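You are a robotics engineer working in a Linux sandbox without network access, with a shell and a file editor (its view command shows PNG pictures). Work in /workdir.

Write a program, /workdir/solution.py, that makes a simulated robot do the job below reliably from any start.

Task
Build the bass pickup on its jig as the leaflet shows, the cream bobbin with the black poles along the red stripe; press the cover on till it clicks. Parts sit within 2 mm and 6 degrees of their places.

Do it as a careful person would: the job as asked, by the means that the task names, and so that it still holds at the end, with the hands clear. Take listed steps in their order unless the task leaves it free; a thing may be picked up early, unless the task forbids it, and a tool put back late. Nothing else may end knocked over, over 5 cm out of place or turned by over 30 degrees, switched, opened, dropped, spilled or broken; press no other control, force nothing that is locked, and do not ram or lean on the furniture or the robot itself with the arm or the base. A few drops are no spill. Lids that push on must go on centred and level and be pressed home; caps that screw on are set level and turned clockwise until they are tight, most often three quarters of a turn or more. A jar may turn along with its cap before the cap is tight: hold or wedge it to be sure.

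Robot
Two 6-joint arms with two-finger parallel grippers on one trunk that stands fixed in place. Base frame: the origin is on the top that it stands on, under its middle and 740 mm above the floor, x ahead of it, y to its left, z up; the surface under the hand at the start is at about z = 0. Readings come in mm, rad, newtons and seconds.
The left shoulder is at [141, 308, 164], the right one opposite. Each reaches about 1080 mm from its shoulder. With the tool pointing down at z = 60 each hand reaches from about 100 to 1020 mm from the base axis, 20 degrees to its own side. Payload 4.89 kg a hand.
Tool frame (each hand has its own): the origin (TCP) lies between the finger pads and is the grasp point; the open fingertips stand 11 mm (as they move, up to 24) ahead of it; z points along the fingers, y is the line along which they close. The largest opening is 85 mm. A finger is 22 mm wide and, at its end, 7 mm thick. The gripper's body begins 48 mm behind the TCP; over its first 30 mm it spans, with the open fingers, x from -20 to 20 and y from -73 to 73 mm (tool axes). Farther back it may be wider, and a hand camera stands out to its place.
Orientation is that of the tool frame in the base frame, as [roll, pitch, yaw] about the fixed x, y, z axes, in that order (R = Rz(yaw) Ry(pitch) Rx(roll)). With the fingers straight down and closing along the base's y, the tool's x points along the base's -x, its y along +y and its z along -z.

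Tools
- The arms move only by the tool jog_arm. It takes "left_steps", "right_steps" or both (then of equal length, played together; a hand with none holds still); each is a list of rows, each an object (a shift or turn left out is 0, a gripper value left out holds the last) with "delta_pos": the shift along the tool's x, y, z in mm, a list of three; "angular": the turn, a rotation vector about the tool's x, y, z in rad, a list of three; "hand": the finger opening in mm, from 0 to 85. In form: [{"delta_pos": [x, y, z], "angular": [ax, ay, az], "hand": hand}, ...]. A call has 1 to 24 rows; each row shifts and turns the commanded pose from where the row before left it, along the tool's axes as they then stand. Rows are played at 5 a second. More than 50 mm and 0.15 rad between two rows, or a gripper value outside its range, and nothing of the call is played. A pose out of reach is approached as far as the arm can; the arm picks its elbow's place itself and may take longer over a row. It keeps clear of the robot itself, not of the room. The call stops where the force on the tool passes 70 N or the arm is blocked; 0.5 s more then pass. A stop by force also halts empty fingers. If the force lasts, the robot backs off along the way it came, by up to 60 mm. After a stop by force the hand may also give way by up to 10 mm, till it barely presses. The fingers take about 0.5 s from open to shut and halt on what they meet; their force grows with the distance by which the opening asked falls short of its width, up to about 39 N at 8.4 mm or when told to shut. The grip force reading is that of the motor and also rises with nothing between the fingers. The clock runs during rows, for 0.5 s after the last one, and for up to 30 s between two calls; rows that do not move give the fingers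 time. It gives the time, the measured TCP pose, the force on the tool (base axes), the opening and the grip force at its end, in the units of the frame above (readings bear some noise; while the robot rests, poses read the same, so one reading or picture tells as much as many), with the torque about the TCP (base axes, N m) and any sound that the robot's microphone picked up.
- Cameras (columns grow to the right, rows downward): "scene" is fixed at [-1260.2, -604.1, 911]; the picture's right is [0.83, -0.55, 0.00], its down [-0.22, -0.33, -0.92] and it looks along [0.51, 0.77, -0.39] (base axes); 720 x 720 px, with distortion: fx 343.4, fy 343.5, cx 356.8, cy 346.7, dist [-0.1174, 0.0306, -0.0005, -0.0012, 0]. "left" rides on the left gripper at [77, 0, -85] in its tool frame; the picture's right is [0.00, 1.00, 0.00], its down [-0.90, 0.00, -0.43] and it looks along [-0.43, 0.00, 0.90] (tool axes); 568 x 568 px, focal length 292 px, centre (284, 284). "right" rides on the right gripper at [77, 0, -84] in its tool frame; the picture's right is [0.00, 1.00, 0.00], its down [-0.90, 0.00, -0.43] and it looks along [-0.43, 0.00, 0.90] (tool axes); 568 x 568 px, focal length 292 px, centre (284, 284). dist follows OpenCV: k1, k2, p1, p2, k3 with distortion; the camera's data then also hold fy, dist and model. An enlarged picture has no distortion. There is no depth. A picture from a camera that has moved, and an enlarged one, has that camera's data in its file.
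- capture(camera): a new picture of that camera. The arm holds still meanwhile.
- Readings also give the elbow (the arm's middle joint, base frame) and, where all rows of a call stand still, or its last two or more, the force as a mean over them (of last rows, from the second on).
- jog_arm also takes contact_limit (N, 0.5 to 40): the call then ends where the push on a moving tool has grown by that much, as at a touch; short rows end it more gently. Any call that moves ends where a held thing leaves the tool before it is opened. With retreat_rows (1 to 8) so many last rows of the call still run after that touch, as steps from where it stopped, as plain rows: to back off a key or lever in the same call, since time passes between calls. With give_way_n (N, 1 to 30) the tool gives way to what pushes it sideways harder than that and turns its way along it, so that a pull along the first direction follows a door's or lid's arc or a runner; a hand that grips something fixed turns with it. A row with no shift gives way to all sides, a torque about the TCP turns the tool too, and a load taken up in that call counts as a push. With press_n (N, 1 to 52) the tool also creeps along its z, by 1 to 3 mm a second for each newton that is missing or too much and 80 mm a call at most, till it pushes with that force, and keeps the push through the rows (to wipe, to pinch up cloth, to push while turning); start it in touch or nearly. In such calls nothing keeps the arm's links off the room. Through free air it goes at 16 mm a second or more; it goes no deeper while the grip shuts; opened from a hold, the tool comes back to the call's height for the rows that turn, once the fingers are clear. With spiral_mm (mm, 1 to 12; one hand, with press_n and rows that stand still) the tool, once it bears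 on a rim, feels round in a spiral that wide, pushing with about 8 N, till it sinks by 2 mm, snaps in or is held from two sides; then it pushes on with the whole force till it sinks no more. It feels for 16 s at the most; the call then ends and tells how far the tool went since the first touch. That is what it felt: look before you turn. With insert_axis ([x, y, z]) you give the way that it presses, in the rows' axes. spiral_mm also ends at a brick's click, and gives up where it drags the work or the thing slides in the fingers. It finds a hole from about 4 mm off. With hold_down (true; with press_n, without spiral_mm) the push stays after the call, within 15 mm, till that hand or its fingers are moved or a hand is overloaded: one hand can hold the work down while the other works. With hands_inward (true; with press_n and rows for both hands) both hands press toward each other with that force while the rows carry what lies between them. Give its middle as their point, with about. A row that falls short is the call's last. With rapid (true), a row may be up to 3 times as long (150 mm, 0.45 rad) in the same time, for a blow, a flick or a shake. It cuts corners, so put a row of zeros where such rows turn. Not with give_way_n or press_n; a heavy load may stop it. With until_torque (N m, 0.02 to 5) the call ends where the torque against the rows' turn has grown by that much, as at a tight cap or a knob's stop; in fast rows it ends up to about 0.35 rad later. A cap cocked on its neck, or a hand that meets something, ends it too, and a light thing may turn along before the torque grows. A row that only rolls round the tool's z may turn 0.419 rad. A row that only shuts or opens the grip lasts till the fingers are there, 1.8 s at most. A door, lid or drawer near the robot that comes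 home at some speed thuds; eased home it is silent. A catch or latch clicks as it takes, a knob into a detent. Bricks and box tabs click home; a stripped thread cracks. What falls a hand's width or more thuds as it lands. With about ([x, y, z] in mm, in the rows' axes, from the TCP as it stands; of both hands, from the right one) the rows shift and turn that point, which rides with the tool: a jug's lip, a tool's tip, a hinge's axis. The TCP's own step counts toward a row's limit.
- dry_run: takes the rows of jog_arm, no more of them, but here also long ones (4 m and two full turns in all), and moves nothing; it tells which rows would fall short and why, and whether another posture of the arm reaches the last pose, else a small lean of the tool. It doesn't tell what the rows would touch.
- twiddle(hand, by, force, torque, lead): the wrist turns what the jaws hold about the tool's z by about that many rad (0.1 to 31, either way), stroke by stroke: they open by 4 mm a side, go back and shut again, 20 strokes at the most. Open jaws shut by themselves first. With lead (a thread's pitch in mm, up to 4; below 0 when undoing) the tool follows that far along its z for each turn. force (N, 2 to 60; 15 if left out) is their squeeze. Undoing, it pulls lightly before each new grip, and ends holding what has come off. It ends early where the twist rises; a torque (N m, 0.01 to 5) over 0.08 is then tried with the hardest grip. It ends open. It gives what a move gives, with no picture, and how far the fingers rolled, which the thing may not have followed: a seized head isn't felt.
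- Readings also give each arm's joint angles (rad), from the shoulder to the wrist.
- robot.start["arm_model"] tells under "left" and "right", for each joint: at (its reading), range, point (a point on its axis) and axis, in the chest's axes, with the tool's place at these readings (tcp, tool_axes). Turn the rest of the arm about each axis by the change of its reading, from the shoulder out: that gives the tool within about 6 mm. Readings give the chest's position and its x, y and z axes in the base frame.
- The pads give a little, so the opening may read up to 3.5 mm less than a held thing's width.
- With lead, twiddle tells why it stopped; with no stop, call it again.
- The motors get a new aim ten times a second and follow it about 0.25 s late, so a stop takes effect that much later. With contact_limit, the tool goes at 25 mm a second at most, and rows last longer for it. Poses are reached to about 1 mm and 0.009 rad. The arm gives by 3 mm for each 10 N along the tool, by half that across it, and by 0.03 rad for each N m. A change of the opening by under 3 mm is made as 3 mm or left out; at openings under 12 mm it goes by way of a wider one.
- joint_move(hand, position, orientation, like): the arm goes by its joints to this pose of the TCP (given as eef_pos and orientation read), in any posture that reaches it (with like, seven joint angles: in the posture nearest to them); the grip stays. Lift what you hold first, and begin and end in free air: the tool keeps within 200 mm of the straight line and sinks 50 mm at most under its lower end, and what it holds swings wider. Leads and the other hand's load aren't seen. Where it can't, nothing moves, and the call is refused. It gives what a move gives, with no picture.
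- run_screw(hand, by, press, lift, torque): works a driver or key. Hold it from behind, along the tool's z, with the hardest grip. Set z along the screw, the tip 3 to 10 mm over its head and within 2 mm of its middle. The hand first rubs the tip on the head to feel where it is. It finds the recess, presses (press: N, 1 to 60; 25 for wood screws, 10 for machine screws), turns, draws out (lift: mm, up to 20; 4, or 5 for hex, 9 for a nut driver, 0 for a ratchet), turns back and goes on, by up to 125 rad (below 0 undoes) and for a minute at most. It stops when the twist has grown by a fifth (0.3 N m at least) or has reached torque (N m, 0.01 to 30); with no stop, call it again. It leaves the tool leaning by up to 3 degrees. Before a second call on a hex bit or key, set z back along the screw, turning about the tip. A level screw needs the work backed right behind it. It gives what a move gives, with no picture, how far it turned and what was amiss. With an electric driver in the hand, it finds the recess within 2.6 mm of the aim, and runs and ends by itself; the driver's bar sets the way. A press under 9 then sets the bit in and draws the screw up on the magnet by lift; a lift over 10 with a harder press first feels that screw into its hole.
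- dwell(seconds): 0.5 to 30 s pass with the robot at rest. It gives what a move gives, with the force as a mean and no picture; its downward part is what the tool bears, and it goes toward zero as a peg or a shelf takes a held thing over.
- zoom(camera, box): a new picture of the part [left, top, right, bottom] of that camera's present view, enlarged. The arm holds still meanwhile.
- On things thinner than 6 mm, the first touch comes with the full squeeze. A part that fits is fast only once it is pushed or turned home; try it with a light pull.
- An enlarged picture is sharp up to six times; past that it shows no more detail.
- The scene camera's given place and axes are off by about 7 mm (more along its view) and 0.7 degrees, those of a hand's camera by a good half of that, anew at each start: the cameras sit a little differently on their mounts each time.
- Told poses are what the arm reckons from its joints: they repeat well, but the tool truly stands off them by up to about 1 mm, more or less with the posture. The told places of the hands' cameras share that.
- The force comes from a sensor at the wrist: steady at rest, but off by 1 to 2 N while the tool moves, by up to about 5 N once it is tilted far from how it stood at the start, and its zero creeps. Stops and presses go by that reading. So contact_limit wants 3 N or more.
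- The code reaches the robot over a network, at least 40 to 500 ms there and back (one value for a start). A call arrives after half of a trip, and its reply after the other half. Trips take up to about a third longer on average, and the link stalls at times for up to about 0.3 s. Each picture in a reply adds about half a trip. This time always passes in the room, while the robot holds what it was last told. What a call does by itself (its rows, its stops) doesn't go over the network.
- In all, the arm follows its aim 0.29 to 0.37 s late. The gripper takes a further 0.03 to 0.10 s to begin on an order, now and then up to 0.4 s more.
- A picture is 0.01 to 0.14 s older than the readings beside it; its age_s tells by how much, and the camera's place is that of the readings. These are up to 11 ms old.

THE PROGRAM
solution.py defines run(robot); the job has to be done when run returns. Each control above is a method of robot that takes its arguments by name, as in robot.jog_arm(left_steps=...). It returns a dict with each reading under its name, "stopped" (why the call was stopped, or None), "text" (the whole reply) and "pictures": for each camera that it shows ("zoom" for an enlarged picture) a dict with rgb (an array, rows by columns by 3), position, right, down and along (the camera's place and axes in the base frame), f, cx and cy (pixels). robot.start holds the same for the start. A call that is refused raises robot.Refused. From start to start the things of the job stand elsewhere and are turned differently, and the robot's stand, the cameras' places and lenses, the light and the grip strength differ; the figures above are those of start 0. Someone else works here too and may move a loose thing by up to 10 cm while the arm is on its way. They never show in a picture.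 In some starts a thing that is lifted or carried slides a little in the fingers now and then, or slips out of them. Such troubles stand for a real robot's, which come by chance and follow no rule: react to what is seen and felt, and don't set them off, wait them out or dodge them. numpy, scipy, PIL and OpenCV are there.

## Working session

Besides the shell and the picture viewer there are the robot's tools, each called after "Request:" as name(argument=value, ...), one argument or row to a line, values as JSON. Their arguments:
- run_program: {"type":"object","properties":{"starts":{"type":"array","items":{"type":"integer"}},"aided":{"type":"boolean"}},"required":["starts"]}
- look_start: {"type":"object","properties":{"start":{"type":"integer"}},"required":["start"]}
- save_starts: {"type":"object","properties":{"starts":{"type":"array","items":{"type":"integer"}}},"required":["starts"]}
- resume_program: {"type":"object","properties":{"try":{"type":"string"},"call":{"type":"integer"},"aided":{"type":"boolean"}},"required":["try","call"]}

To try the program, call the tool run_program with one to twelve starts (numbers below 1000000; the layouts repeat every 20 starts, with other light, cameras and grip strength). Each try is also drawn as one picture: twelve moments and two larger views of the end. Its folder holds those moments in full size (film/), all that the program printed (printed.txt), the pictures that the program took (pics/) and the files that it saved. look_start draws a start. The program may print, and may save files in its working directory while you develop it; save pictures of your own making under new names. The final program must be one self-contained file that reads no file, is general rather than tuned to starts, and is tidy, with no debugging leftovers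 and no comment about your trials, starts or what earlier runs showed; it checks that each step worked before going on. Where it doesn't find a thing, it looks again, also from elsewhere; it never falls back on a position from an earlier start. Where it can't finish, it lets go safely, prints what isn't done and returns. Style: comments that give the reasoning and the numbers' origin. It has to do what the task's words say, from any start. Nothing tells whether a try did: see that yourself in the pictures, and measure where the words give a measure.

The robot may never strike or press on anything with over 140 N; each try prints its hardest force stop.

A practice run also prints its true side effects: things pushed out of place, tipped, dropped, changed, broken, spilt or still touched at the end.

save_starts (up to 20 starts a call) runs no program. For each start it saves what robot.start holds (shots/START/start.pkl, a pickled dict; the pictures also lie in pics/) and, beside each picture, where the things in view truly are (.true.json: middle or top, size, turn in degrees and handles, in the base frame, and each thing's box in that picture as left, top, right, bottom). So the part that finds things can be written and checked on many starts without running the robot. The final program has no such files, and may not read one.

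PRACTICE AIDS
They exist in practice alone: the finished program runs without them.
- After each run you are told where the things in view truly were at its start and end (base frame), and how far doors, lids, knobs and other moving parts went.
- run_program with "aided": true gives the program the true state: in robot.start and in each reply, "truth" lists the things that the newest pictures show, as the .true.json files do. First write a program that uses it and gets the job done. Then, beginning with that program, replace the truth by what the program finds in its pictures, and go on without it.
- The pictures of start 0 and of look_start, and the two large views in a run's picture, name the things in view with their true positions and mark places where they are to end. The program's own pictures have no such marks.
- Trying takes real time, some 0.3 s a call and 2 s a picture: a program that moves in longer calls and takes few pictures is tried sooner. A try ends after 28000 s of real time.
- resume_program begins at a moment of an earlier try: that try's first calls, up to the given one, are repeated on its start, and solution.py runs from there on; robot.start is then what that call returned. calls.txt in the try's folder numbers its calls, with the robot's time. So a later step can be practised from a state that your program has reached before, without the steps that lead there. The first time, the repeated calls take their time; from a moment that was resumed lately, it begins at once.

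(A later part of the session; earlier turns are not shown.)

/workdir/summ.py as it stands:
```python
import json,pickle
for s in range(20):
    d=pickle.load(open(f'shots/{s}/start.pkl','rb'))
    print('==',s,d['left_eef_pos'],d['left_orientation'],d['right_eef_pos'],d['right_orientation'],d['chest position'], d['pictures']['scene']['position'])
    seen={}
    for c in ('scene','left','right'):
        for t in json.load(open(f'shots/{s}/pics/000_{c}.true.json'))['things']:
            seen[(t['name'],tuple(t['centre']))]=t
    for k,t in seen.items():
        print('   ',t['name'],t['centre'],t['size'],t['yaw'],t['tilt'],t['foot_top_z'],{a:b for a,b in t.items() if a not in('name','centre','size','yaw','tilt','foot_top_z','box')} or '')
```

```bash
cd /workdir; ls -R runs/002_start14 | head -90; cat runs/002_start14/calls.txt; head -c 2500 runs/002_start14/printed.txt
```

```text
runs/002_start14:
calls.txt
film
film.png
pics
printed.txt
solution.py

runs/002_start14/film:
00_0s.png
01_0s.png
02_6s.png
03_6s.png
04_6s.png
05_6s.png
06_12s.png
07_12s.png
08_12s.png
09_12s.png
10_17s.png
11_17s.png

runs/002_start14/pics:
000_left.json
000_left.png
000_right.json
000_right.png
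000_scene.json
000_scene.png
001_zoom.json
001_zoom.png
002_zoom.json
002_zoom.png
003_zoom.json
003_zoom.png
004_zoom.json
004_zoom.png
005_zoom.json
005_zoom.png
011_right.json
011_right.png
012_zoom.json
012_zoom.png
014_right.json
014_right.png
015_zoom.json
015_zoom.png
018_right.json
018_right.png
019_zoom.json
019_zoom.png
021_right.json
021_right.png
022_zoom.json
022_zoom.png
024_right.json
024_right.png
025_zoom.json
025_zoom.png
1 0.1 s zoom
2 0.4 s zoom
3 0.6 s zoom
4 0.8 s zoom
5 1.0 s zoom
6 2.5 s jog_arm
7 3.6 s jog_arm
8 6.2 s jog_arm
9 7.7 s jog_arm
10 7.9 s capture
11 8.1 s zoom
12 9.6 s jog_arm
13 9.7 s capture
14 9.9 s zoom
15 11.8 s jog_arm
16 11.9 s capture
17 12.1 s zoom
18 13.8 s jog_arm
19 13.9 s capture
20 14.2 s zoom
21 16.0 s jog_arm
22 16.1 s capture
23 16.4 s zoom
3.14 times; it has an f, cx and cy of its own
{'position': array([-94.6,  -3.6, 835.7]), 'right': array([-0.0538, -0.9986,  0.    ]), 'down': array([-0.8976,  0.0484, -0.438 ]), 'along': array([ 0.4374, -0.0236, -0.899 ]), 'f': 1337.3, 'cx': 348.3, 'cy': 820.4, 'age_s': 0.028, 'rgb': (720, 720, 3)}
clock: 2.5
left_eef_pos: [599.4, 350.4, 340.3]
left_orientation: [-3.138, 0.002, -3.14]
left_force: [-0.1, -0.4, 0.0]
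left_moment: [0.07, -0.02, 0.0]
left_opening: 85.2
left_finger_force: 0.0
left_joint angles: [-0.122, 0.082, 0.0, 1.503, 1.587, 1.567, -0.12]
left_elbow: [95.0, 417.0, 587.8]
right_eef_pos: [617.7, -263.1, 286.8]
right_orientation: [3.142, 0.0, 3.141]
right_force: [0.3, 0.0, 0.1]
right_moment: [0.0, 0.04, 0.0]
right_opening: 85.2
right_finger_force: 0.1
right_joint angles: [0.04, 0.178, 0.0, 1.529, 1.709, 1.571, 0.042]
right_elbow: [135.0, -409.7, 582.1]
left joints allow a turn about the tool's z of: [2.793, -3.142]
chest position: [0.0, -0.1, 163.9]
chest axes: [[1.0, 0.0001, 0.0], [-0.0001, 1.0, 0.0], [0.0, 0.0, 1.0]]
head pan, tilt: [-0.054, 1.117]
[] ['stopped', 'text', 'clock', 'left_eef_pos', 'left_orientation', 'left_force', 'left_moment', 'left_opening', 'left_finger_force', 'left_joint angles', 'left_elbow', 'right_eef_pos', 'right_orientation', 'right_force', 'right_moment', 'right_opening', 'right_finger_force', 'right_joint angles', 'right_elbow', "left joints allow a turn about the tool's z of", 'chest position', 'chest axes', 'head pan, tilt', 'truth', 'pictures']
clock: 3.6
left_eef_pos: [599.7, 349.8, 340.0]
left_orientation: [3.142, 0.002, -3.141]
left_force: [-0.6, 0.0, -0.1]
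left_moment: [0.01, -0.1, 0.0]
left_opening: 85.2
left_finger_force: 0.0
left_joint angles: [-0.119, 0.084, 0.0, 1.503, 1.587, 1.571, -0.119]
left_elbow: [96.0, 417.2, 587.9]
right_eef_pos: [616.4, -262.8, 339.5]
right_orientation: [3.142, 0.0, 3.139]
right_force: [0.1, 0.2, -0.2]
right_moment: [-0.01, 0.01, 0.01]
right_opening: 85.2
right_finger_force: 0.0
right_joint angles: [0.04, 0.166, 0.0, 1.408, 1.576, 1.571, 0.042]
right_elbow: [129.9, -410.1, 583.0]
right joints allow a turn about the tool's z of: [2.967, -2.967]
chest position: [0.0, -0.1, 163.9]
chest axes: [[1.0, 0.0, 0.0], [0.0, 1.0, 0.0], [0.0, 0.0, 1.0]]
head pan, tilt: [-0.054, 1.117]
[] ['stopped', 'text', 'clock', 'left_eef_pos', 'left_orientation', 'left_force', 'left_moment', 'left_opening', 'left_finger_force', 'left_joint angles', 'left_elbow', 'right_eef_pos', 'right_orientation', 'r
```

```bash
cd /workdir; cat > mont.py <<'E'
import sys
from PIL import Image, ImageDraw
def mont(files,out,cols,size):
    rows=(len(files)+cols-1)//cols
    W=Image.new('RGB',(cols*size,rows*size))
    for i,f in enumerate(files):
        im=Image.open(f).convert('RGB'); k=size/max(im.size); im=im.resize((int(im.size[0]*k),int(im.size[1]*k)),Image.LANCZOS)
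        ImageDraw.Draw(im).text((3,3),'/'.join(f.split('/')[-3:]),fill=(255,255,0))
        W.paste(im,((i%cols)*size,(i//cols)*size))
    W.save(out)
if __name__=='__main__':
    mont(sys.argv[4:],sys.argv[1],int(sys.argv[2]),int(sys.argv[3]))
E
P=runs/002_start14/pics; python3 mont.py m1.png 2 640 $P/00[2-5]_zoom.png;  python3 mont.py m2.png 2 568 $P/011_right.png $P/012_zoom.png $P/014_right.png $P/015_zoom.png; python3 mont.py m3.png 3 568 $P/018_right.png $P/021_right.png $P/024_right.png $P/019_zoom.png $P/022_zoom.png $P/025_zoom.png
```

```text
(no output)
```

View /workdir/m1.png

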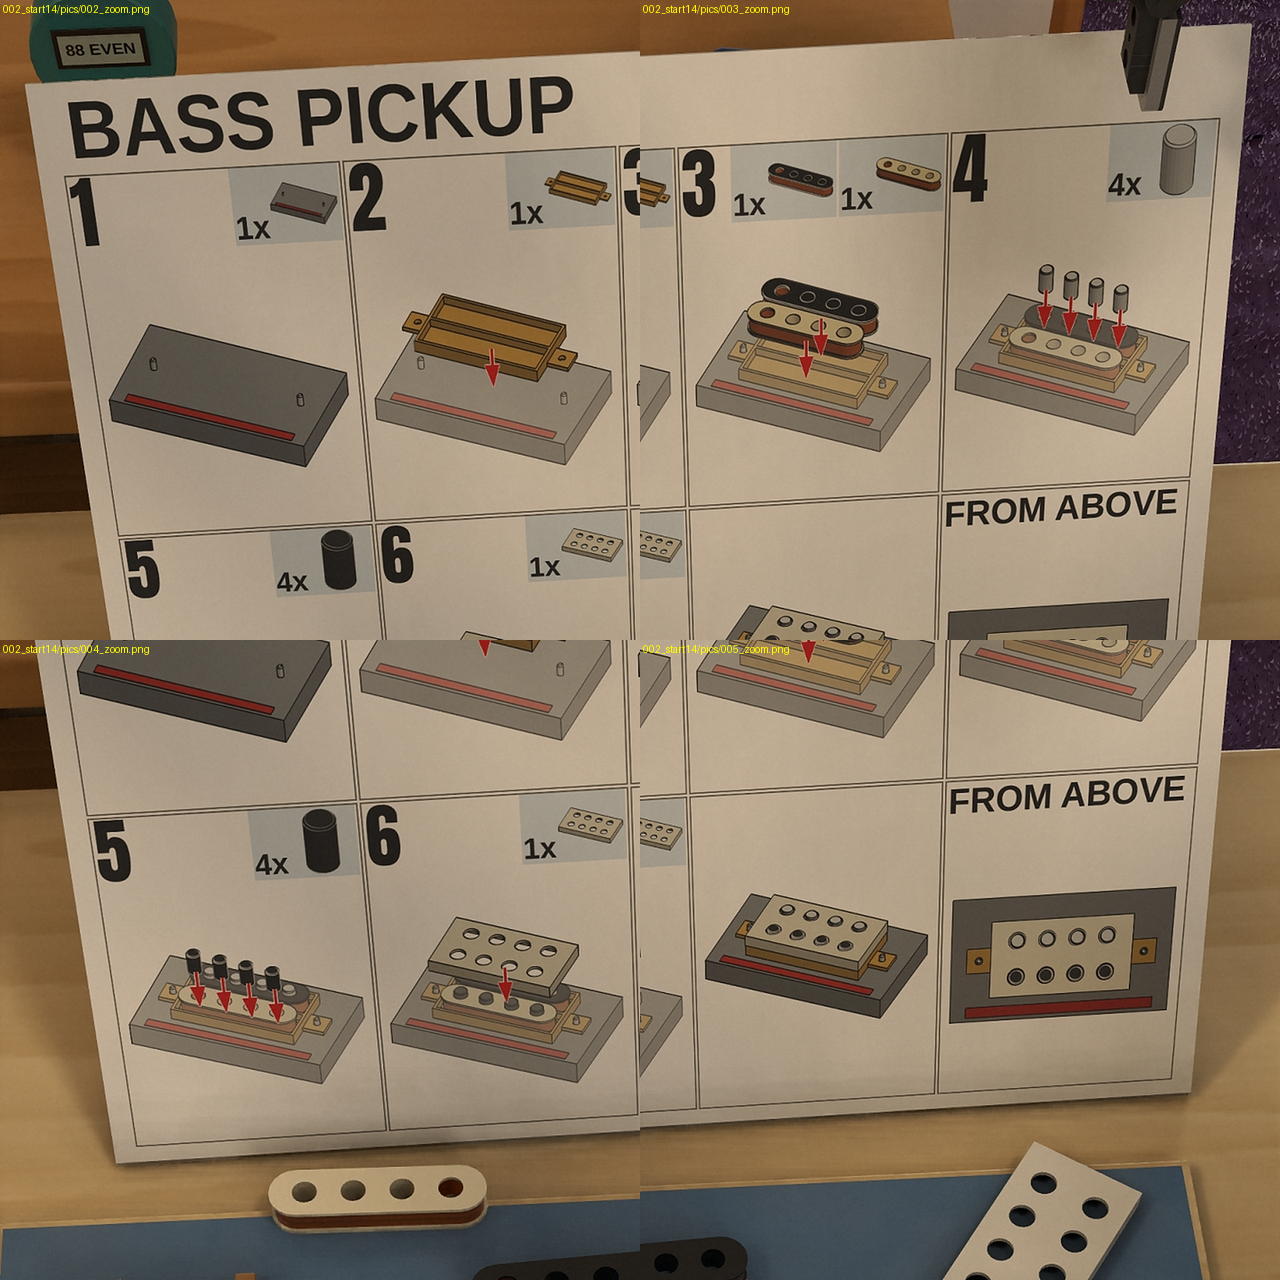

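View /workdir/m2.png

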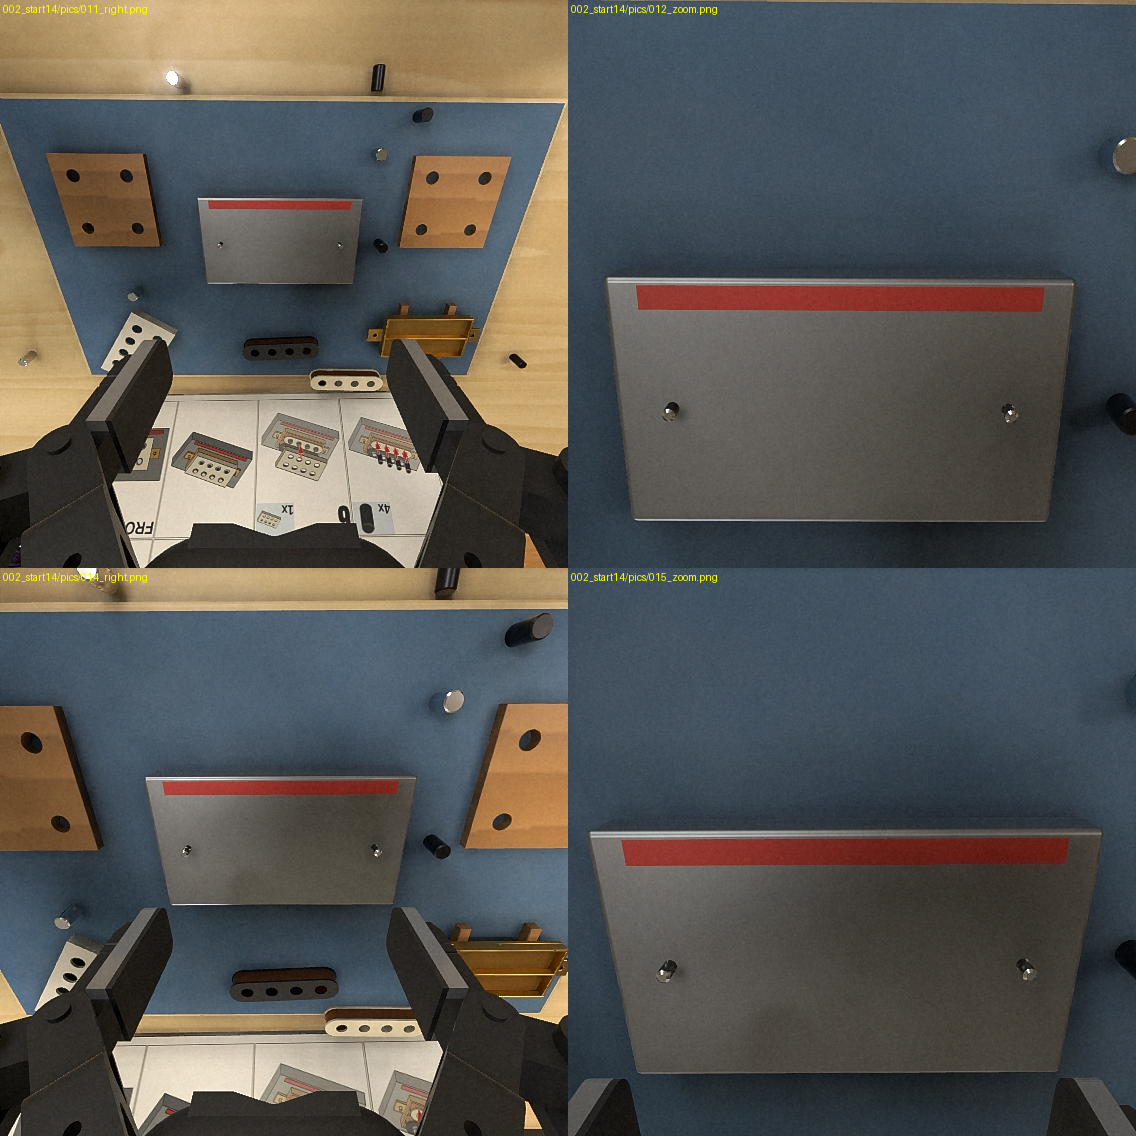

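View /workdir/m3.png

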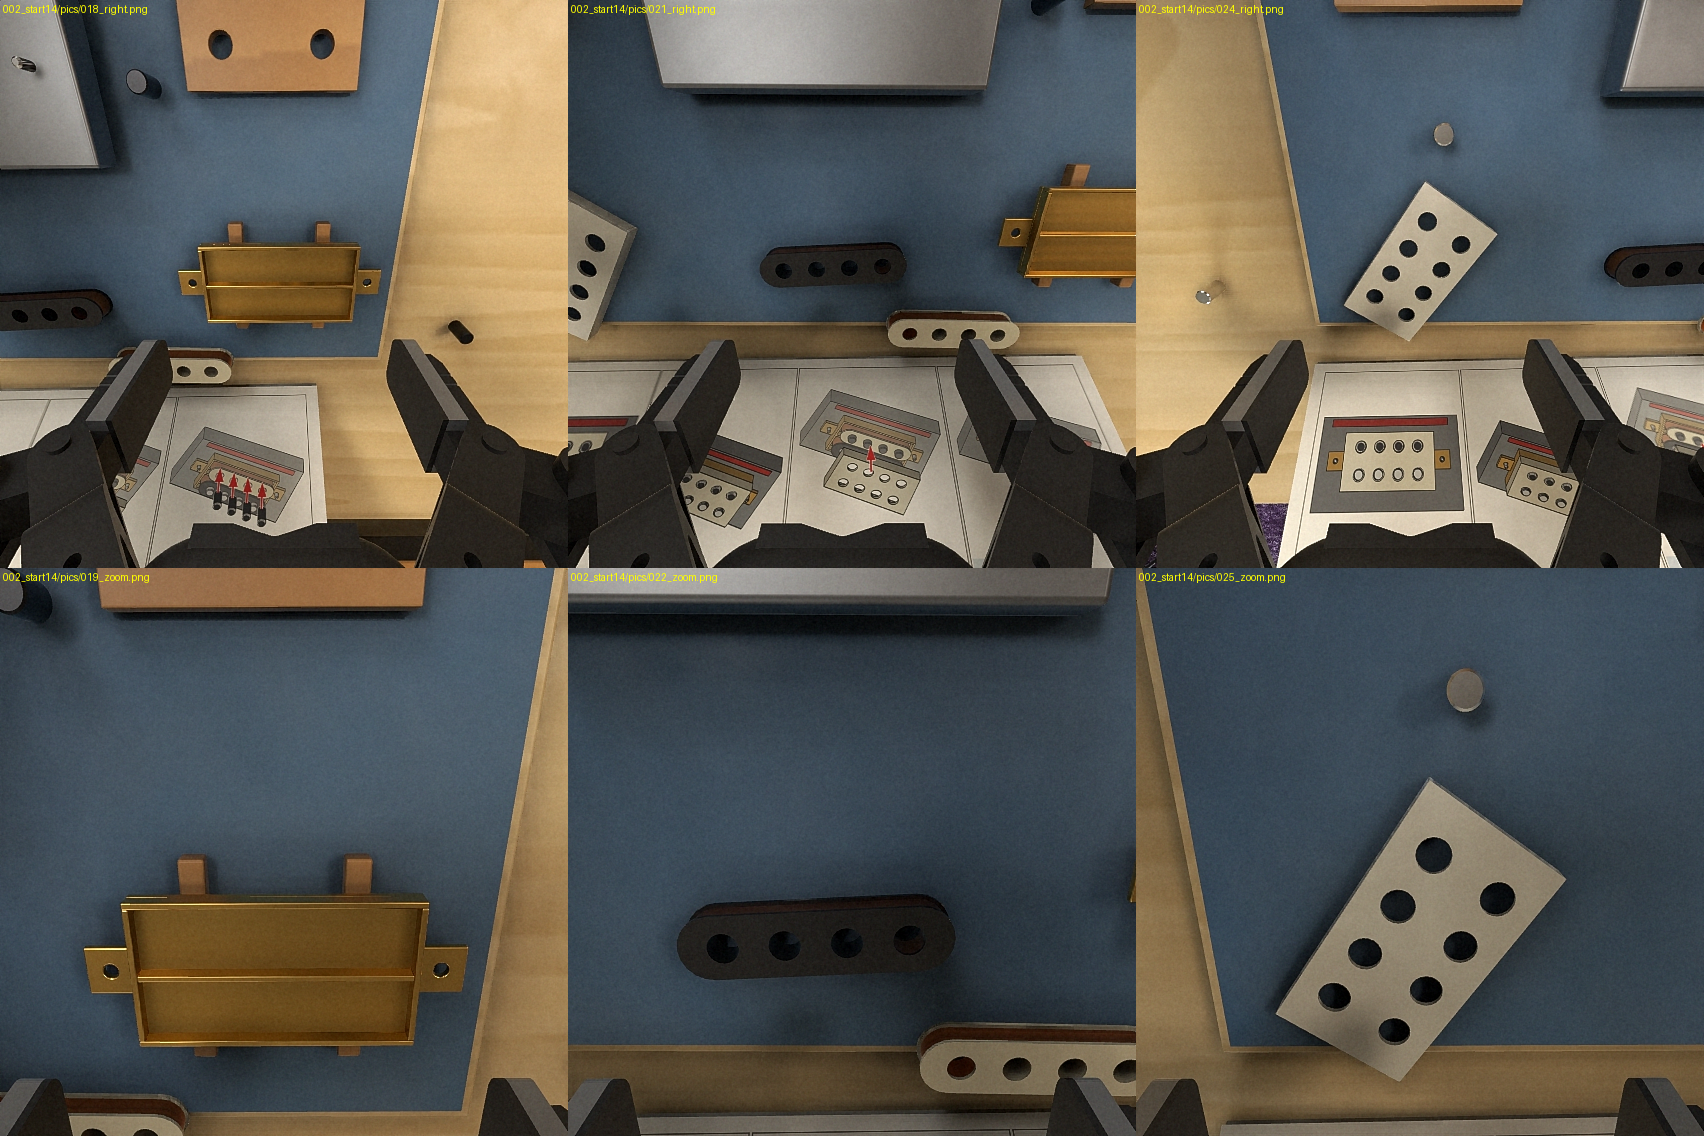

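```bash
cd /workdir
cat > base.py <<'E'
import numpy as np, math, json, pickle
from scipy.spatial.transform import Rotation as Rot
def Rof(o): return Rot.from_euler('xyz',o).as_matrix()
def down(yaw,tilt=0,roll=0): return Rot.from_euler('xyz',[math.pi,0,math.pi+yaw]).as_matrix()@Rot.from_rotvec([roll,tilt,0]).as_matrix()
class B:
    def __init__(s,robot):
        s.r=robot; s.last=robot.start; s.log=[]
        s.cmd={h:s.pose(h) for h in('left','right')}
    def pose(s,h): return np.array(s.last[h+'_eef_pos']),Rof(s.last[h+'_orientation'])
    def err(s,h):
        p,R=s.pose(h); pc,Rc=s.cmd[h]
        return np.round(p-pc,2),np.round(Rot.from_matrix(R@Rc.T).as_rotvec()*1000,1)
    def move(s,h,p,R,hand=None,still=0,step=40,**kw):
        p0,R0=s.cmd[h]
        rv=Rot.from_matrix(R0.T@R).as_rotvec();d=np.array(p)-p0
        n=int(max(1,np.ceil(np.linalg.norm(d)/step),np.ceil(np.linalg.norm(rv)/.14)))
        rows=[];Rc=R0
        for i in range(n):
            rows.append({'delta_pos':(Rc.T@d/n).tolist(),'angular':(rv/n).tolist()})
            Rc=Rc@Rot.from_rotvec(rv/n).as_matrix()
        if hand is not None: rows[0]['hand']=hand
        rows+=[{'delta_pos':[0,0,0]}]*still
        for i in range(0,len(rows),24):
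            s.last=s.r.jog_arm(**{h+'_steps':rows[i:i+24]},**kw)
            if s.last['stopped']: print('STOP',s.last['stopped']);break
        s.cmd[h]=(np.array(p,float),R)
        if s.last['stopped']: s.cmd[h]=s.pose(h)
        return s.last
    def pic(s,h,box=None,tag=''):
        r=s.r.capture(camera=h) if box is None else s.r.zoom(camera=h,box=box)
        p=dict(r['pictures'][h if box is None else 'zoom'])
        p['tag']=tag;p['hand']=h;p['eef']=s.last[h+'_eef_pos'];p['ori']=s.last[h+'_orientation'];p['opening']=s.last[h+'_opening'];p['q']=s.last[h+'_joint angles'];p['truth']=r.get('truth')
        s.log.append(p); return r
    def save(s): pickle.dump(s.log,open('log.pkl','wb'))
def things(r):
    t=r['truth']; return t['things'] if isinstance(t,dict) else t
E
cat base.py > solution.py; cat >> solution.py <<'E'
def run(robot):
    b=B(robot)
    for h in('left','right'):
        p,R=b.cmd[h]; b.move(h,[p[0],p[1],370],R); print(b.err(h))
    b.move('left',[500,450,370],down(0)); print(b.err('left'))
    h='right'
    b.move(h,[350,-30,370],down(0)); print(b.err(h))
    b.move(h,[305,-30,100],down(0)); print(b.err(h))
    for i in range(3):
        b.last=robot.dwell(seconds=0.5); print('dwell',b.err(h))
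    p=np.array([305,-30,100.])
    for d in ([.2,0,0],[.2,0,0],[.2,0,0],[.2,0,0],[-.2,0,0],[-.2,0,0],[-.2,0,0],[-.2,0,0],[0,.5,0],[0,.5,0],[0,-.5,0],[0,-.5,0],[0,0,-.5],[0,0,-.5],[0,0,.5],[0,0,.5],[0,0,0],[3,0,0],[-3,0,0],[0,3,0],[0,-3,0],[0,0,-10],[0,0,10]):
        p=p+d; b.move(h,p,down(0),still=2); print(d,b.err(h),b.last['right_force'])
    r=b.pic(h); print(r['text'],list(r))
    J=np.array([305,-30,0.])
    for yaw,z,tilt,off in [(0,100,0,0),(0.8,100,0,0),(1.57,100,0,0),(-.8,100,0,0),(-1.57,100,0,0),(-2.4,100,0,0),(0,160,0,0),(0,80,0,-20),(0,100,0.4,0),(0,100,-0.4,0)]:
        R=down(yaw,tilt); 
        p=J+[0,0,z]-down(yaw)[:,0]*(15+off)
        if abs(yaw)<.01 and z==160: b.move(h,p,down(-1.2))
        b.move(h,p,R,still=3); print(yaw,z,tilt,b.err(h),b.last['right_joint angles'])
        b.pic(h,[84,0,484,400],'cal')
    for o in (85,70,60,50,40,30,21,15,10,0):
        b.move(h,J+[0,0,100],down(0),hand=o,still=4); print(o,b.last['right_opening'],b.last['right_finger_force'])
        b.pic(h,None if o>30 else [204,260,364,420],'fing')
    b.save()
E
```

```text
(no output)
```

Request:
run_program(
  starts=[14],
)

```text
start 14: the program ran to its end; ended at 98 s after 73 calls; force stops 0; side effects: none; picture: runs/003_start14/film.png
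truly, at the start (base frame, mm): brass baseplate middle [410.0, 125.0, 22.0], turned -90.0 degrees; cream wound bobbin middle [477.0, 48.0, 16.0], turned 89.0 degrees; black pole piece middle [178.0, 46.0, 5.0], turned 91.0 degrees; black pole piece middle [310.0, 64.0, 18.0], turned -147.0 degrees; black pole piece middle [204.0, 81.0, 18.0], turned 49.0 degrees; black pole piece middle [454.0, 251.0, 9.0], turned 106.0 degrees; black wound bobbin middle [431.0, -29.0, 16.0], turned -87.0 degrees; silver pole piece middle [232.0, 51.0, 18.0], turned -128.0 degrees; silver pole piece middle [361.0, -175.0, 18.0], turned -23.0 degrees; silver pole piece middle [452.0, -324.0, 9.0], turned -52.0 degrees; pickup cover middle [434.0, -189.0, 14.0], turned 145.0 degrees; leaflet middle [608.0, -55.0, 133.0], turned -89.0 degrees; drum key middle [829.0, 299.0, 66.0], turned -70.0 degrees; drum tension gauge middle [860.0, 160.0, 112.0], turned -90.0 degrees; board wiper middle [850.0, -100.0, 75.0], turned -10.0 degrees
truly, at the end (base frame, mm): brass baseplate middle [410.0, 125.0, 22.0], turned -90.0 degrees; cream wound bobbin middle [477.0, 48.0, 16.0], turned 89.0 degrees; black pole piece middle [178.0, 46.0, 5.0], turned 91.0 degrees; black pole piece middle [310.0, 64.0, 18.0], turned -147.0 degrees; black pole piece middle [204.0, 81.0, 18.0], turned 49.0 degrees; black pole piece middle [454.0, 251.0, 9.0], turned 106.0 degrees; black wound bobbin middle [431.0, -29.0, 16.0], turned -87.0 degrees; silver pole piece middle [232.0, 51.0, 18.0], turned -128.0 degrees; silver pole piece middle [361.0, -175.0, 18.0], turned -23.0 degrees; silver pole piece middle [181.0, -110.0, 9.0], turned 3.0 degrees; silver pole piece middle [452.0, -324.0, 9.0], turned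 -52.0 degrees; pickup cover middle [434.0, -189.0, 14.0], turned 145.0 degrees; pickup jig middle [305.0, -30.0, 23.0], turned -90.0 degrees; blue parts board middle [335.0, -30.0, 9.0], turned -90.0 degrees; leaflet middle [608.0, -55.0, 133.0], turned -89.0 degrees
) [0.1, -0.1, 0.1]
[0, 0.5, 0] (array([-0.5, -0.8, -0.3]), array([-0.6,  0. , -1.6])) [0.3, 0.0, -0.1]
[0, -0.5, 0] (array([-0.5, -0.3, -0.3]), array([-0.6,  0. , -1.6])) [-0.1, -0.3, 0.3]
[0, -0.5, 0] (array([-0.4, -0.5, -0.4]), array([-0.6,  0. , -1.6])) [-0.3, -0.1, 0.0]
[0, 0, -0.5] (array([-0.4, -0.5,  0.1]), array([-0.6,  0. , -1.6])) [0.0, 0.1, 0.2]
[0, 0, -0.5] (array([-0.3, -0.7, -0.5]), array([-0.6,  0. , -1.6])) [-0.3, -0.1, -0.1]
[0, 0, 0.5] (array([-0.3, -0.7, -1. ]), array([-0.6,  0. , -1.6])) [-0.1, 0.2, 0.4]
[0, 0, 0.5] (array([-0.3, -0.7, -0.5]), array([-0.6,  0. , -1.6])) [0.1, 0.1, 0.0]
[0, 0, 0] (array([-0.3, -0.7, -0.5]), array([-0.6,  0. , -1.6])) [0.3, 0.1, -0.4]
[3, 0, 0] (array([-0.4, -0.9, -0.4]), array([-0.6,  0. , -1.6])) [-0.5, 0.0, 0.0]
[-3, 0, 0] (array([-0.5, -0.6, -0.3]), array([-0.6,  0. , -1.6])) [0.4, 0.0, 0.0]
[0, 3, 0] (array([-0.2, -0.6, -0.5]), array([-0.6,  0. , -1.6])) [0.0, 0.0, 0.1]
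[0, -3, 0] (array([-0.2, -0.6, -0.6]), array([-0.6,  0. , -1.6])) [0.0, 0.4, -0.1]
[0, 0, -10] (array([-0.4, -0.4, -0.3]), array([-0.6, -0. ,  0.4])) [-0.2, 0.2, 0.4]
[0, 0, 10] (array([-0.5, -0.6, -0.2]), array([-0.6,  0. , -1.6])) [-0.2, 0.3, -0.2]
taken ['stopped', 'text', 'taken', 'pictures']
0 100 0 (array([-0.3, -0.4, -0.2]), array([-0.6,  0. , -1.6])) [0.693, 0.099, 0.0, 2.145, 2.246, 1.571, 0.695]
0.8 100 0 (array([-0.35, -0.66, -0.1 ]), array([-0.4, -0.4,  2.6])) [0.717, 0.115, 0.0, 2.129, 2.244, 1.571, -0.086]
1.57 100 0 (array([-0.71, -0.7 , -0.2 ]), array([-0. , -1.6,  0.6])) [0.74, 0.108, 0.0, 2.136, 2.246, 1.571, -0.831]
-0.8 100 0 (array([-0.15, -0.64, -0.9 ]), array([ 1.1, -1.1,  4.4])) [0.681, 0.073, 0.0, 2.176, 2.253, 1.571, 1.477]
-1.57 100 0 (array([-0.61, -0.  ,  0.  ]), array([ 0. , -1.6,  4.4])) [0.689, 0.052, 0.0, 2.199, 2.253, 1.573, 2.255]
-2.4 100 0 (array([ 1.06, -1.07, -0.1 ]), array([-2.6, -2.5, 45.4])) [0.712, 0.049, 0.0, 2.203, 2.251, 1.574, 3.067]
0 160 0 (array([ 0.2,  0. , -0.4]), array([ 1.5,  2. , 47.6])) [0.691, 0.012, 0.0, 2.058, 2.068, 1.569, 0.644]
0 80 0 (array([ 0.3, -1.2, -0.3]), array([ 1.5,  2. , 47.6])) [0.719, 0.112, 0.0, 2.199, 2.313, 1.569, 0.67]
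0 100 0.4 (array([ 0.3, -0.4, -0.3]), array([ 0.4,  1. , 48.4])) [0.583, 0.227, 0.0, 1.943, 1.819, 1.37, 0.497]
0 100 -0.4 (array([ 0.6,  0. , -0.3]), array([ 1.4,  2. , 51.2])) [0.836, 0.096, 0.0, 2.318, 2.704, 1.848, 0.745]
85 85.2 0.0
70 70.0 0.1
60 60.0 0.1
50 50.0 0.2
40 40.0 0.0
30 30.0 0.0
21 21.2 0.0
15 15.2 0.1
10 10.0 0.0
0 0.0 32.8
```

```bash
cd /workdir; head -22 runs/003_start14/printed.txt; ls runs/003_start14 runs/003_start14/pics | head -20; P=runs/003_start14/pics; ls $P/*.png | tail -20;  python3 mont.py m1.png 5 380 $(ls $P/*.png | tail -20)
```

```text
(array([-0.8,  0. , -0.3]), array([0., 0., 0.]))
(array([-0.1,  0.1, -0.3]), array([-0., -2., -0.]))
(array([-0.5, -0.1, -0.6]), array([-3.6, -4. ,  0.4]))
(array([-0.9, -0.5, -0.7]), array([-1.6, -4. , -1.6]))
(array([-0.4, -0.6, -0.2]), array([-0.6, -0. ,  0.4]))
dwell (array([-0.5, -0.6, -0.3]), array([-0.6, -0. ,  0.4]))
dwell (array([-0.5, -0.6, -0.3]), array([-0.6, -0. ,  0.4]))
dwell (array([-0.5, -0.6, -0.3]), array([-0.6, -0. ,  0.4]))
[0.2, 0, 0] (array([-0.7, -0.6, -0.3]), array([-0.6, -0. ,  0.4])) [0.1, 0.0, 0.4]
[0.2, 0, 0] (array([-0.9, -0.6, -0.3]), array([-0.6, -0. ,  0.4])) [-0.1, 0.2, 0.4]
[0.2, 0, 0] (array([ 0.1, -0.8, -0.4]), array([-0.6,  0. , -1.6])) [-0.1, 0.1, 0.2]
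[0.2, 0, 0] (array([-0.2, -0.8, -0.3]), array([-0.6,  0. , -1.6])) [-0.2, 0.0, 0.3]
[-0.2, 0, 0] (array([ 0. , -0.8, -0.3]), array([-0.6,  0. , -1.6])) [-0.3, 0.4, 0.4]
[-0.2, 0, 0] (array([ 0.2, -0.8, -0.3]), array([-0.6,  0. , -1.6])) [-0.4, 0.2, 0.4]
[-0.2, 0, 0] (array([-0.8, -0.8, -0.4]), array([-0.6,  0. , -1.6])) [0.0, 0.1, 0.2]
[-0.2, 0, 0] (array([-0.5, -0.9, -0.5]), array([-0.6,  0. , -1.6])) [-0.1, 0.2, -0.1]
[0, 0.5, 0] (array([-0.5, -0.2, -0.3]), array([-0.6,  0. , -1.6])) [0.1, -0.1, 0.1]
[0, 0.5, 0] (array([-0.5, -0.8, -0.3]), array([-0.6,  0. , -1.6])) [0.3, 0.0, -0.1]
[0, -0.5, 0] (array([-0.5, -0.3, -0.3]), array([-0.6,  0. , -1.6])) [-0.1, -0.3, 0.3]
[0, -0.5, 0] (array([-0.4, -0.5, -0.4]), array([-0.6,  0. , -1.6])) [-0.3, -0.1, 0.0]
[0, 0, -0.5] (array([-0.4, -0.5,  0.1]), array([-0.6,  0. , -1.6])) [0.0, 0.1, 0.2]
[0, 0, -0.5] (array([-0.3, -0.7, -0.5]), array([-0.6,  0. , -1.6])) [-0.3, -0.1, -0.1]
runs/003_start14:
calls.txt
film
film.png
log.pkl
pics
printed.txt
solution.py

runs/003_start14/pics:
000_left.json
000_left.png
000_right.json
000_right.png
000_scene.json
000_scene.png
039_right.json
039_right.png
042_zoom.json
042_zoom.png
runs/003_start14/pics/042_zoom.png
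runs/003_start14/pics/044_zoom.png
runs/003_start14/pics/047_zoom.png
runs/003_start14/pics/049_zoom.png
runs/003_start14/pics/052_zoom.png
runs/003_start14/pics/055_zoom.png
runs/003_start14/pics/059_zoom.png
runs/003_start14/pics/061_zoom.png
runs/003_start14/pics/063_zoom.png
runs/003_start14/pics/066_zoom.png
runs/003_start14/pics/068_right.png
runs/003_start14/pics/070_right.png
runs/003_start14/pics/073_right.png
runs/003_start14/pics/075_right.png
runs/003_start14/pics/077_right.png
runs/003_start14/pics/080_zoom.png
runs/003_start14/pics/082_zoom.png
runs/003_start14/pics/084_zoom.png
runs/003_start14/pics/087_zoom.png
runs/003_start14/pics/089_zoom.png
```

View /workdir/m1.png

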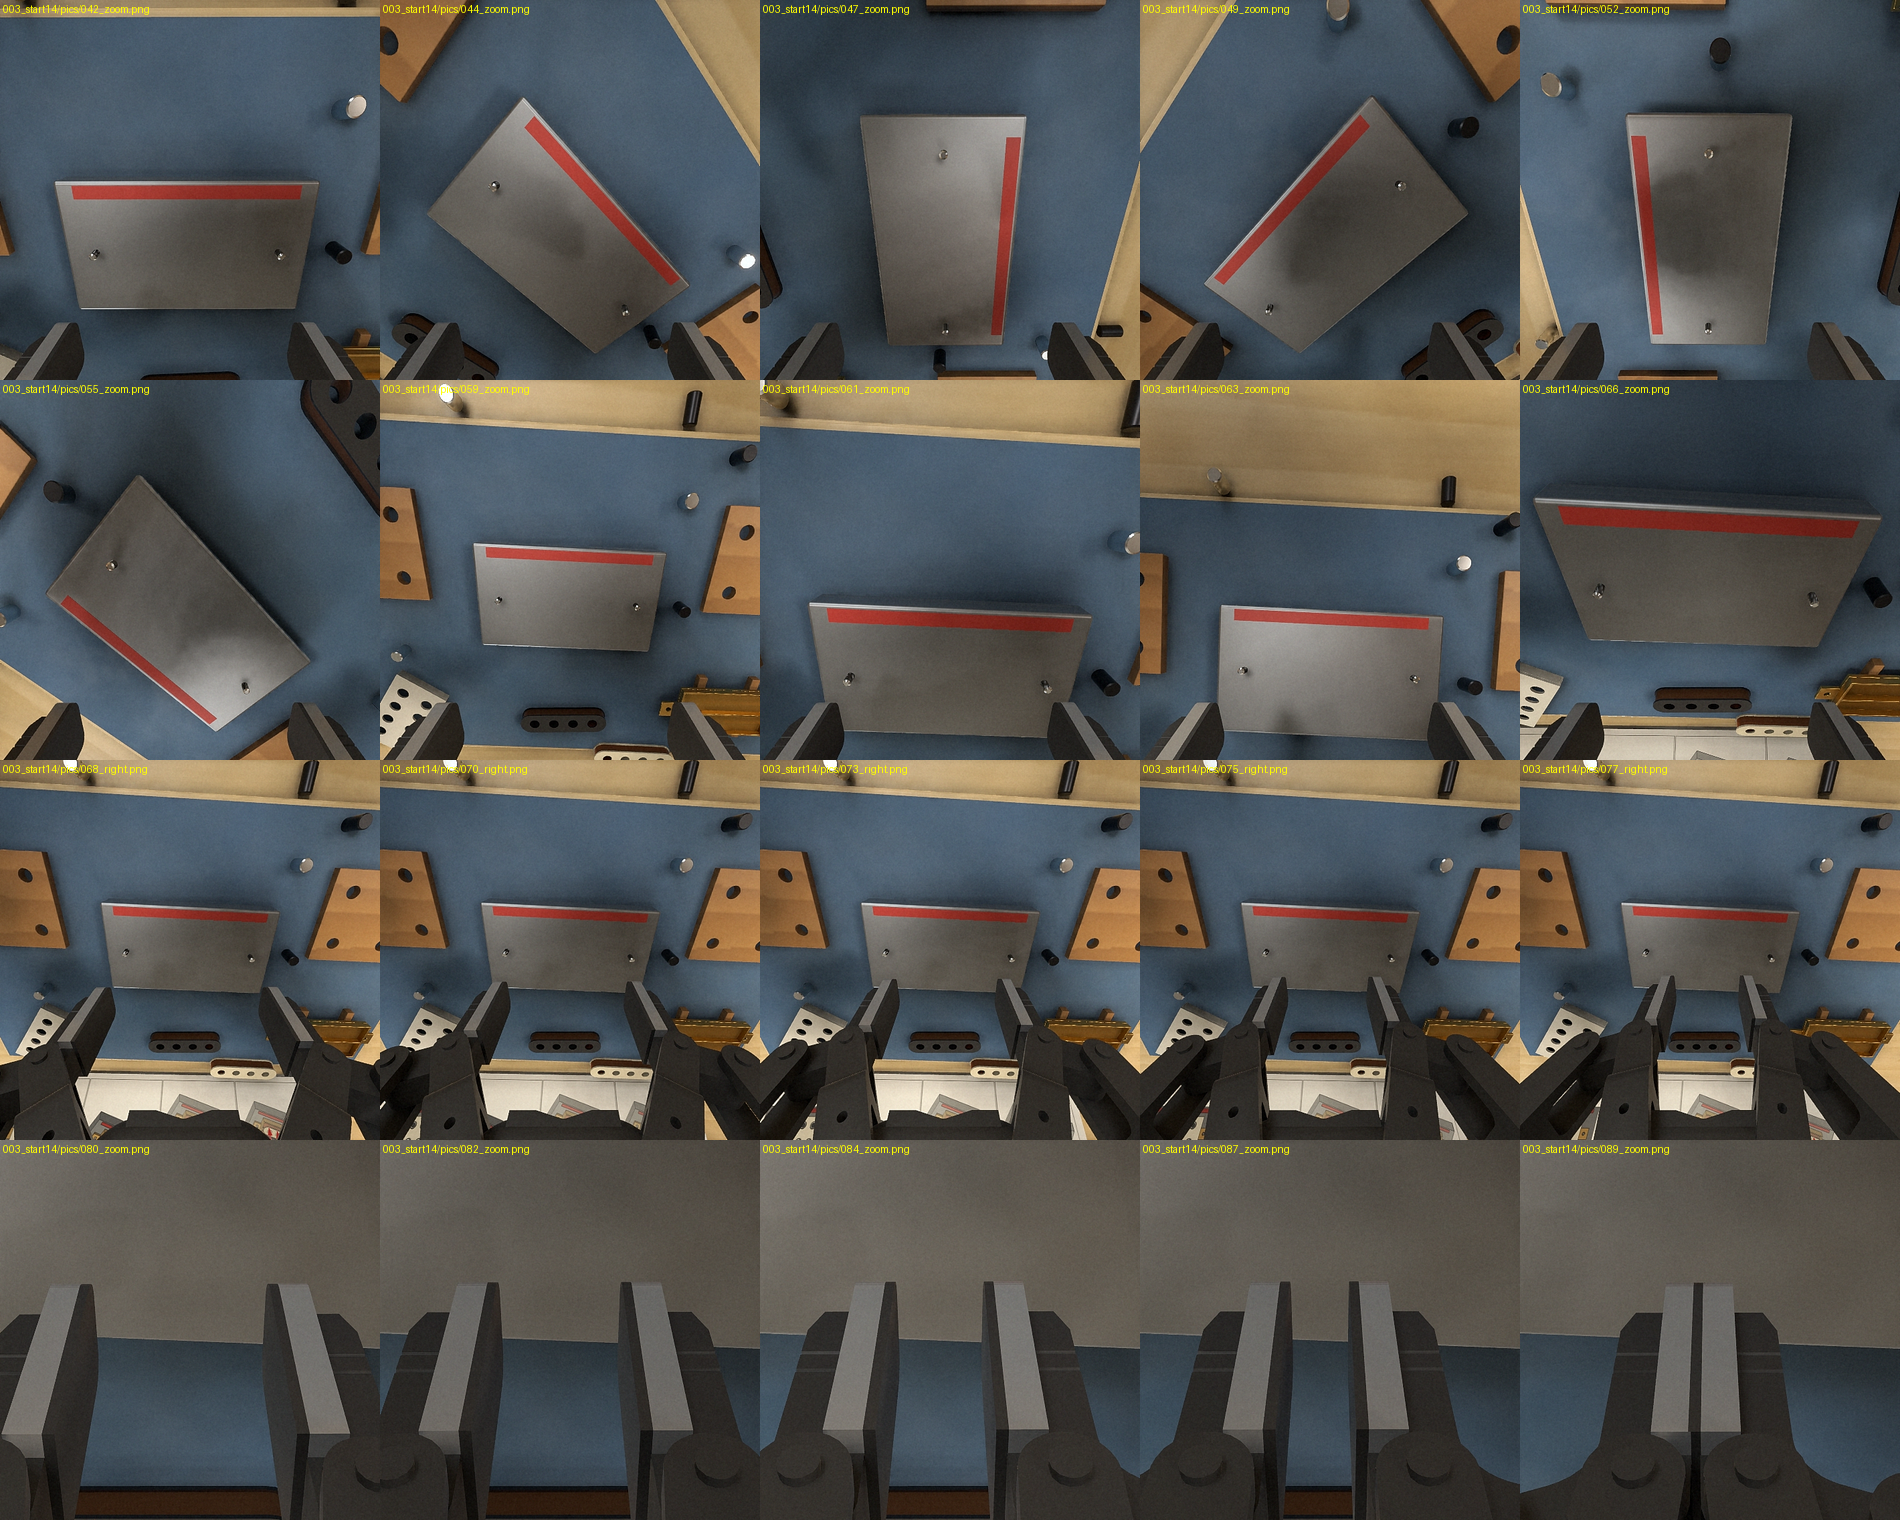

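```bash
cd /workdir; cat > vis.py <<'E'
import numpy as np, math, cv2, pickle, json
from scipy.spatial.transform import Rotation as Rot
from scipy.optimize import least_squares
from PIL import Image
def Rof(o): return Rot.from_euler('xyz',o).as_matrix()
def rz(a): c,s=math.cos(a),math.sin(a); return np.array([[c,-s,0],[s,c,0],[0,0,1.]])
class View:
    def __init__(s,p,cal=np.zeros(6)):
        s.rgb=np.asarray(p['rgb']); s.img=cv2.GaussianBlur(s.rgb.astype(np.float32),(0,0),0.8)
        s.f,s.cx,s.cy=p['f'],p['cx'],p['cy']
        s.R0=Rot.from_matrix(np.array([p['right'],p['down'],p['along']]).T).as_matrix(); s.p0=np.array(p['position'],float)
        s.setcal(cal); s.meta=p
    def setcal(s,cal):
        s.p=s.p0+s.R0@cal[:3]; s.R=s.R0@Rot.from_rotvec(cal[3:6]).as_matrix()
        s.k=1+cal[6] if len(cal)>6 else 1
    def proj(s,P):
        q=(np.asarray(P)-s.p)@s.R
        return np.stack([s.cx-.5+s.f*s.k*q[...,0]/q[...,2],s.cy-.5+s.f*s.k*q[...,1]/q[...,2]],-1)
    def hit(s,uv,z):
        uv=np.asarray(uv,float)
        d=np.stack([(uv[...,0]-s.cx+.5)/s.f,(uv[...,1]-s.cy+.5)/s.f,np.ones(uv.shape[:-1])],-1)@s.R.T
        return s.p+d*((z-s.p[2])/d[...,2])[...,None]
    def rect(s,c,z,w,h,res):
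        # rows: -x downwards (x up), cols: y leftwards
        ys=c[1]-(np.arange(int(w/res))-w/res/2+.5)*res; xs=c[0]-(np.arange(int(h/res))-h/res/2+.5)*res
        X,Y=np.meshgrid(xs,ys,indexing='ij')
        uv=s.proj(np.stack([X,Y,np.full_like(X,z)],-1)).astype(np.float32)
        return cv2.remap(s.rgb,uv[...,0],uv[...,1],cv2.INTER_CUBIC)
def samp(img,uv):
    uv=uv.astype(np.float32); return cv2.remap(img,uv[...,0],uv[...,1],cv2.INTER_LINEAR,borderMode=cv2.BORDER_REPLICATE)
def line(a,b,n,m=0.08):
    a,b=np.array(a,float),np.array(b,float); t=np.linspace(m,1-m,n)[:,None]
    return a+(b-a)*t,np.tile((b-a)/np.linalg.norm(b-a),(n,1))
def circle(c,r,n,a0=0,a1=2*math.pi):
    a=a0+(np.arange(n)+.5)/n*(a1-a0)
    return np.array(c,float)+r*np.stack([np.cos(a),np.sin(a),0*a],1),np.stack([-np.sin(a),np.cos(a),0*a],1)
def cat(L): return np.concatenate([l[0] for l in L]),np.concatenate([l[1] for l in L])
def rectl(x0,x1,y0,y1,z,nx,ny):
    return cat([line([x0,y0,z],[x1,y0,z],nx),line([x1,y0,z],[x1,y1,z],ny),line([x1,y1,z],[x0,y1,z],nx),line([x0,y1,z],[x0,y0,z],ny)])
def find(v,P,T,rng,img=None,sign=0):
    uv=v.proj(P); t=v.proj(P+T*.1)-uv; t/=np.linalg.norm(t,axis=1)[:,None]; n=np.stack([-t[:,1],t[:,0]],1)
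    ks=np.arange(-rng-1,rng+1.01,.5)
    im=v.img if img is None else img
    pr=sum(samp(im,uv[:,None]+ks[None,:,None]*n[:,None]+o*t[:,None]) for o in(-1,0,1))/3
    g=pr[:,2:]-pr[:,:-2]; ks=ks[1:-1]
    if g.ndim==3: g=np.linalg.norm(g,axis=2)
    else: g=np.abs(g) if sign==0 else g*sign
    i=np.clip(g.argmax(1),1,len(ks)-2); r=np.arange(len(i))
    a,b,c=g[r,i-1],g[r,i],g[r,i+1]
    off=ks[i]+.5*np.clip(.5*(a-c)/np.minimum(a-2*b+c,-1e-6),-1,1)
    ok=(uv>3).all(1)&(uv<v.rgb.shape[0]-4).all(1)&(b>3)
    return uv+n*off[:,None],n,ok
def fit(views,model,x0,rngs,imgs=None,sign=0,fs=.5):
    x=np.array(x0,float)
    for rng in rngs:
        ms=[find(v,*model(x,v),rng,None if imgs is None else imgs[i],sign) for i,v in enumerate(views)]
        def res(x): 
            out=[]
            for v,(q,n,ok) in zip(views,ms):
                P=model(x,v)[0]
                out.append((((v.proj(P)-q)*n).sum(1))[ok])
            return np.concatenate(out)
        s=least_squares(res,x,loss='cauchy',f_scale=max(fs,rng/6),x_scale='jac'); x=s.x
    return x,s.fun
def draw(v,P,out=None,k=1):
    im=cv2.resize(v.rgb,None,fx=k,fy=k,interpolation=cv2.INTER_CUBIC)
    for u in (v.proj(P)+.5)*k-.5: cv2.circle(im,(int(u[0]*16),int(u[1]*16)),12,(0,255,0),-1,cv2.LINE_AA,4)
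    if out: Image.fromarray(im).save(out)
    return im
def loadpic(base):
    p=json.load(open(base+'.json')); p['rgb']=np.array(Image.open(base+'.png').convert('RGB')); return p
E
cat > t1.py <<'E'
from vis import *
np.set_printoptions(precision=3,suppress=True,linewidth=150)
L=pickle.load(open('runs/003_start14/log.pkl','rb'))
for p in L[:12]:
    v=View(p);R=Rof(p['ori']); print(R.T@(v.p0-p['eef']),Rot.from_matrix(R.T@v.R0).as_rotvec(),p['f'],p['cx'],p['cy'])
V=[View(p) for p in L if p['tag']=='cal']
for v in V:
    r=v.img[...,0]-v.img[...,1]
    m=((v.img[...,0]>1.9*v.img[...,1])&(r>40)).astype(np.uint8)
    n,lab,st,ce=cv2.connectedComponentsWithStats(m); k=1+st[1:,4].argmax()
    ys,xs=np.nonzero(lab==k); P=v.hit(np.stack([xs,ys],1),27)
    print(cv2.minAreaRect(P[:,:2].astype(np.float32)))
E
python3 t1.py
```

```text
[ 77.098  -1.273 -84.899] [-0.35  -0.349  1.541] 291.7 284.0 284.0
[ 77.198  -1.173 -84.899] [-0.35  -0.349  1.541] 414.2 284.0 403.3
[ 77.802  -0.551 -84.7  ] [-0.349 -0.349  1.541] 414.2 284.0 403.3
[ 78.2     0.449 -85.101] [-0.349 -0.349  1.542] 414.2 284.0 403.3
[ 76.571  -1.14  -85.202] [-0.35  -0.349  1.542] 414.2 284.0 403.3
[ 75.704  -0.471 -84.801] [-0.35  -0.348  1.542] 414.2 284.0 403.3
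[ 75.731   0.356 -84.999] [-0.349 -0.348  1.541] 414.2 284.0 403.3
[ 77.206  -0.901 -84.847] [-0.35  -0.35   1.541] 414.2 284.0 403.3
[ 77.211  -1.001 -84.847] [-0.35  -0.35   1.541] 414.2 284.0 403.3
[ 77.125  -1.026 -84.825] [-0.348 -0.349  1.541] 414.2 284.0 403.3
[ 77.027  -1.007 -85.107] [-0.348 -0.349  1.542] 414.2 284.0 403.3
[ 76.875  -1.04  -84.852] [-0.349 -0.349  1.542] 291.7 284.0 284.0
((270.1835021972656, -33.098384857177734), (7.28037691116333, 126.96392822265625), 0.0026768650859594345)
((271.2137145996094, -32.05767059326172), (7.354455471038818, 126.62385559082031), 0.14883020520210266)
((271.17071533203125, -30.495162963867188), (126.27507781982422, 7.2085137367248535), 89.96014404296875)
((268.47210693359375, -33.098941802978516), (7.248955726623535, 126.7387924194336), 0.19031168520450592)
((267.57720947265625, -31.94809341430664), (7.113173484802246, 125.58755493164062), 0.27617478370666504)
((267.3837585449219, -30.062213897705078), (7.074792385101318, 126.01538848876953), 0.3237873315811157)
((269.3423767089844, -33.05775833129883), (7.0750627517700195, 124.65933227539062), 0.12994591891765594)
((271.9217834472656, -32.767784118652344), (7.587477684020996, 128.2465057373047), 0.1651991456747055)
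((270.37347412109375, -32.64545440673828), (125.96073913574219, 7.249752044677734), 89.92475891113281)
((269.8692321777344, -33.05370330810547), (7.659200668334961, 128.29977416992188), 0.12288376688957214)
```

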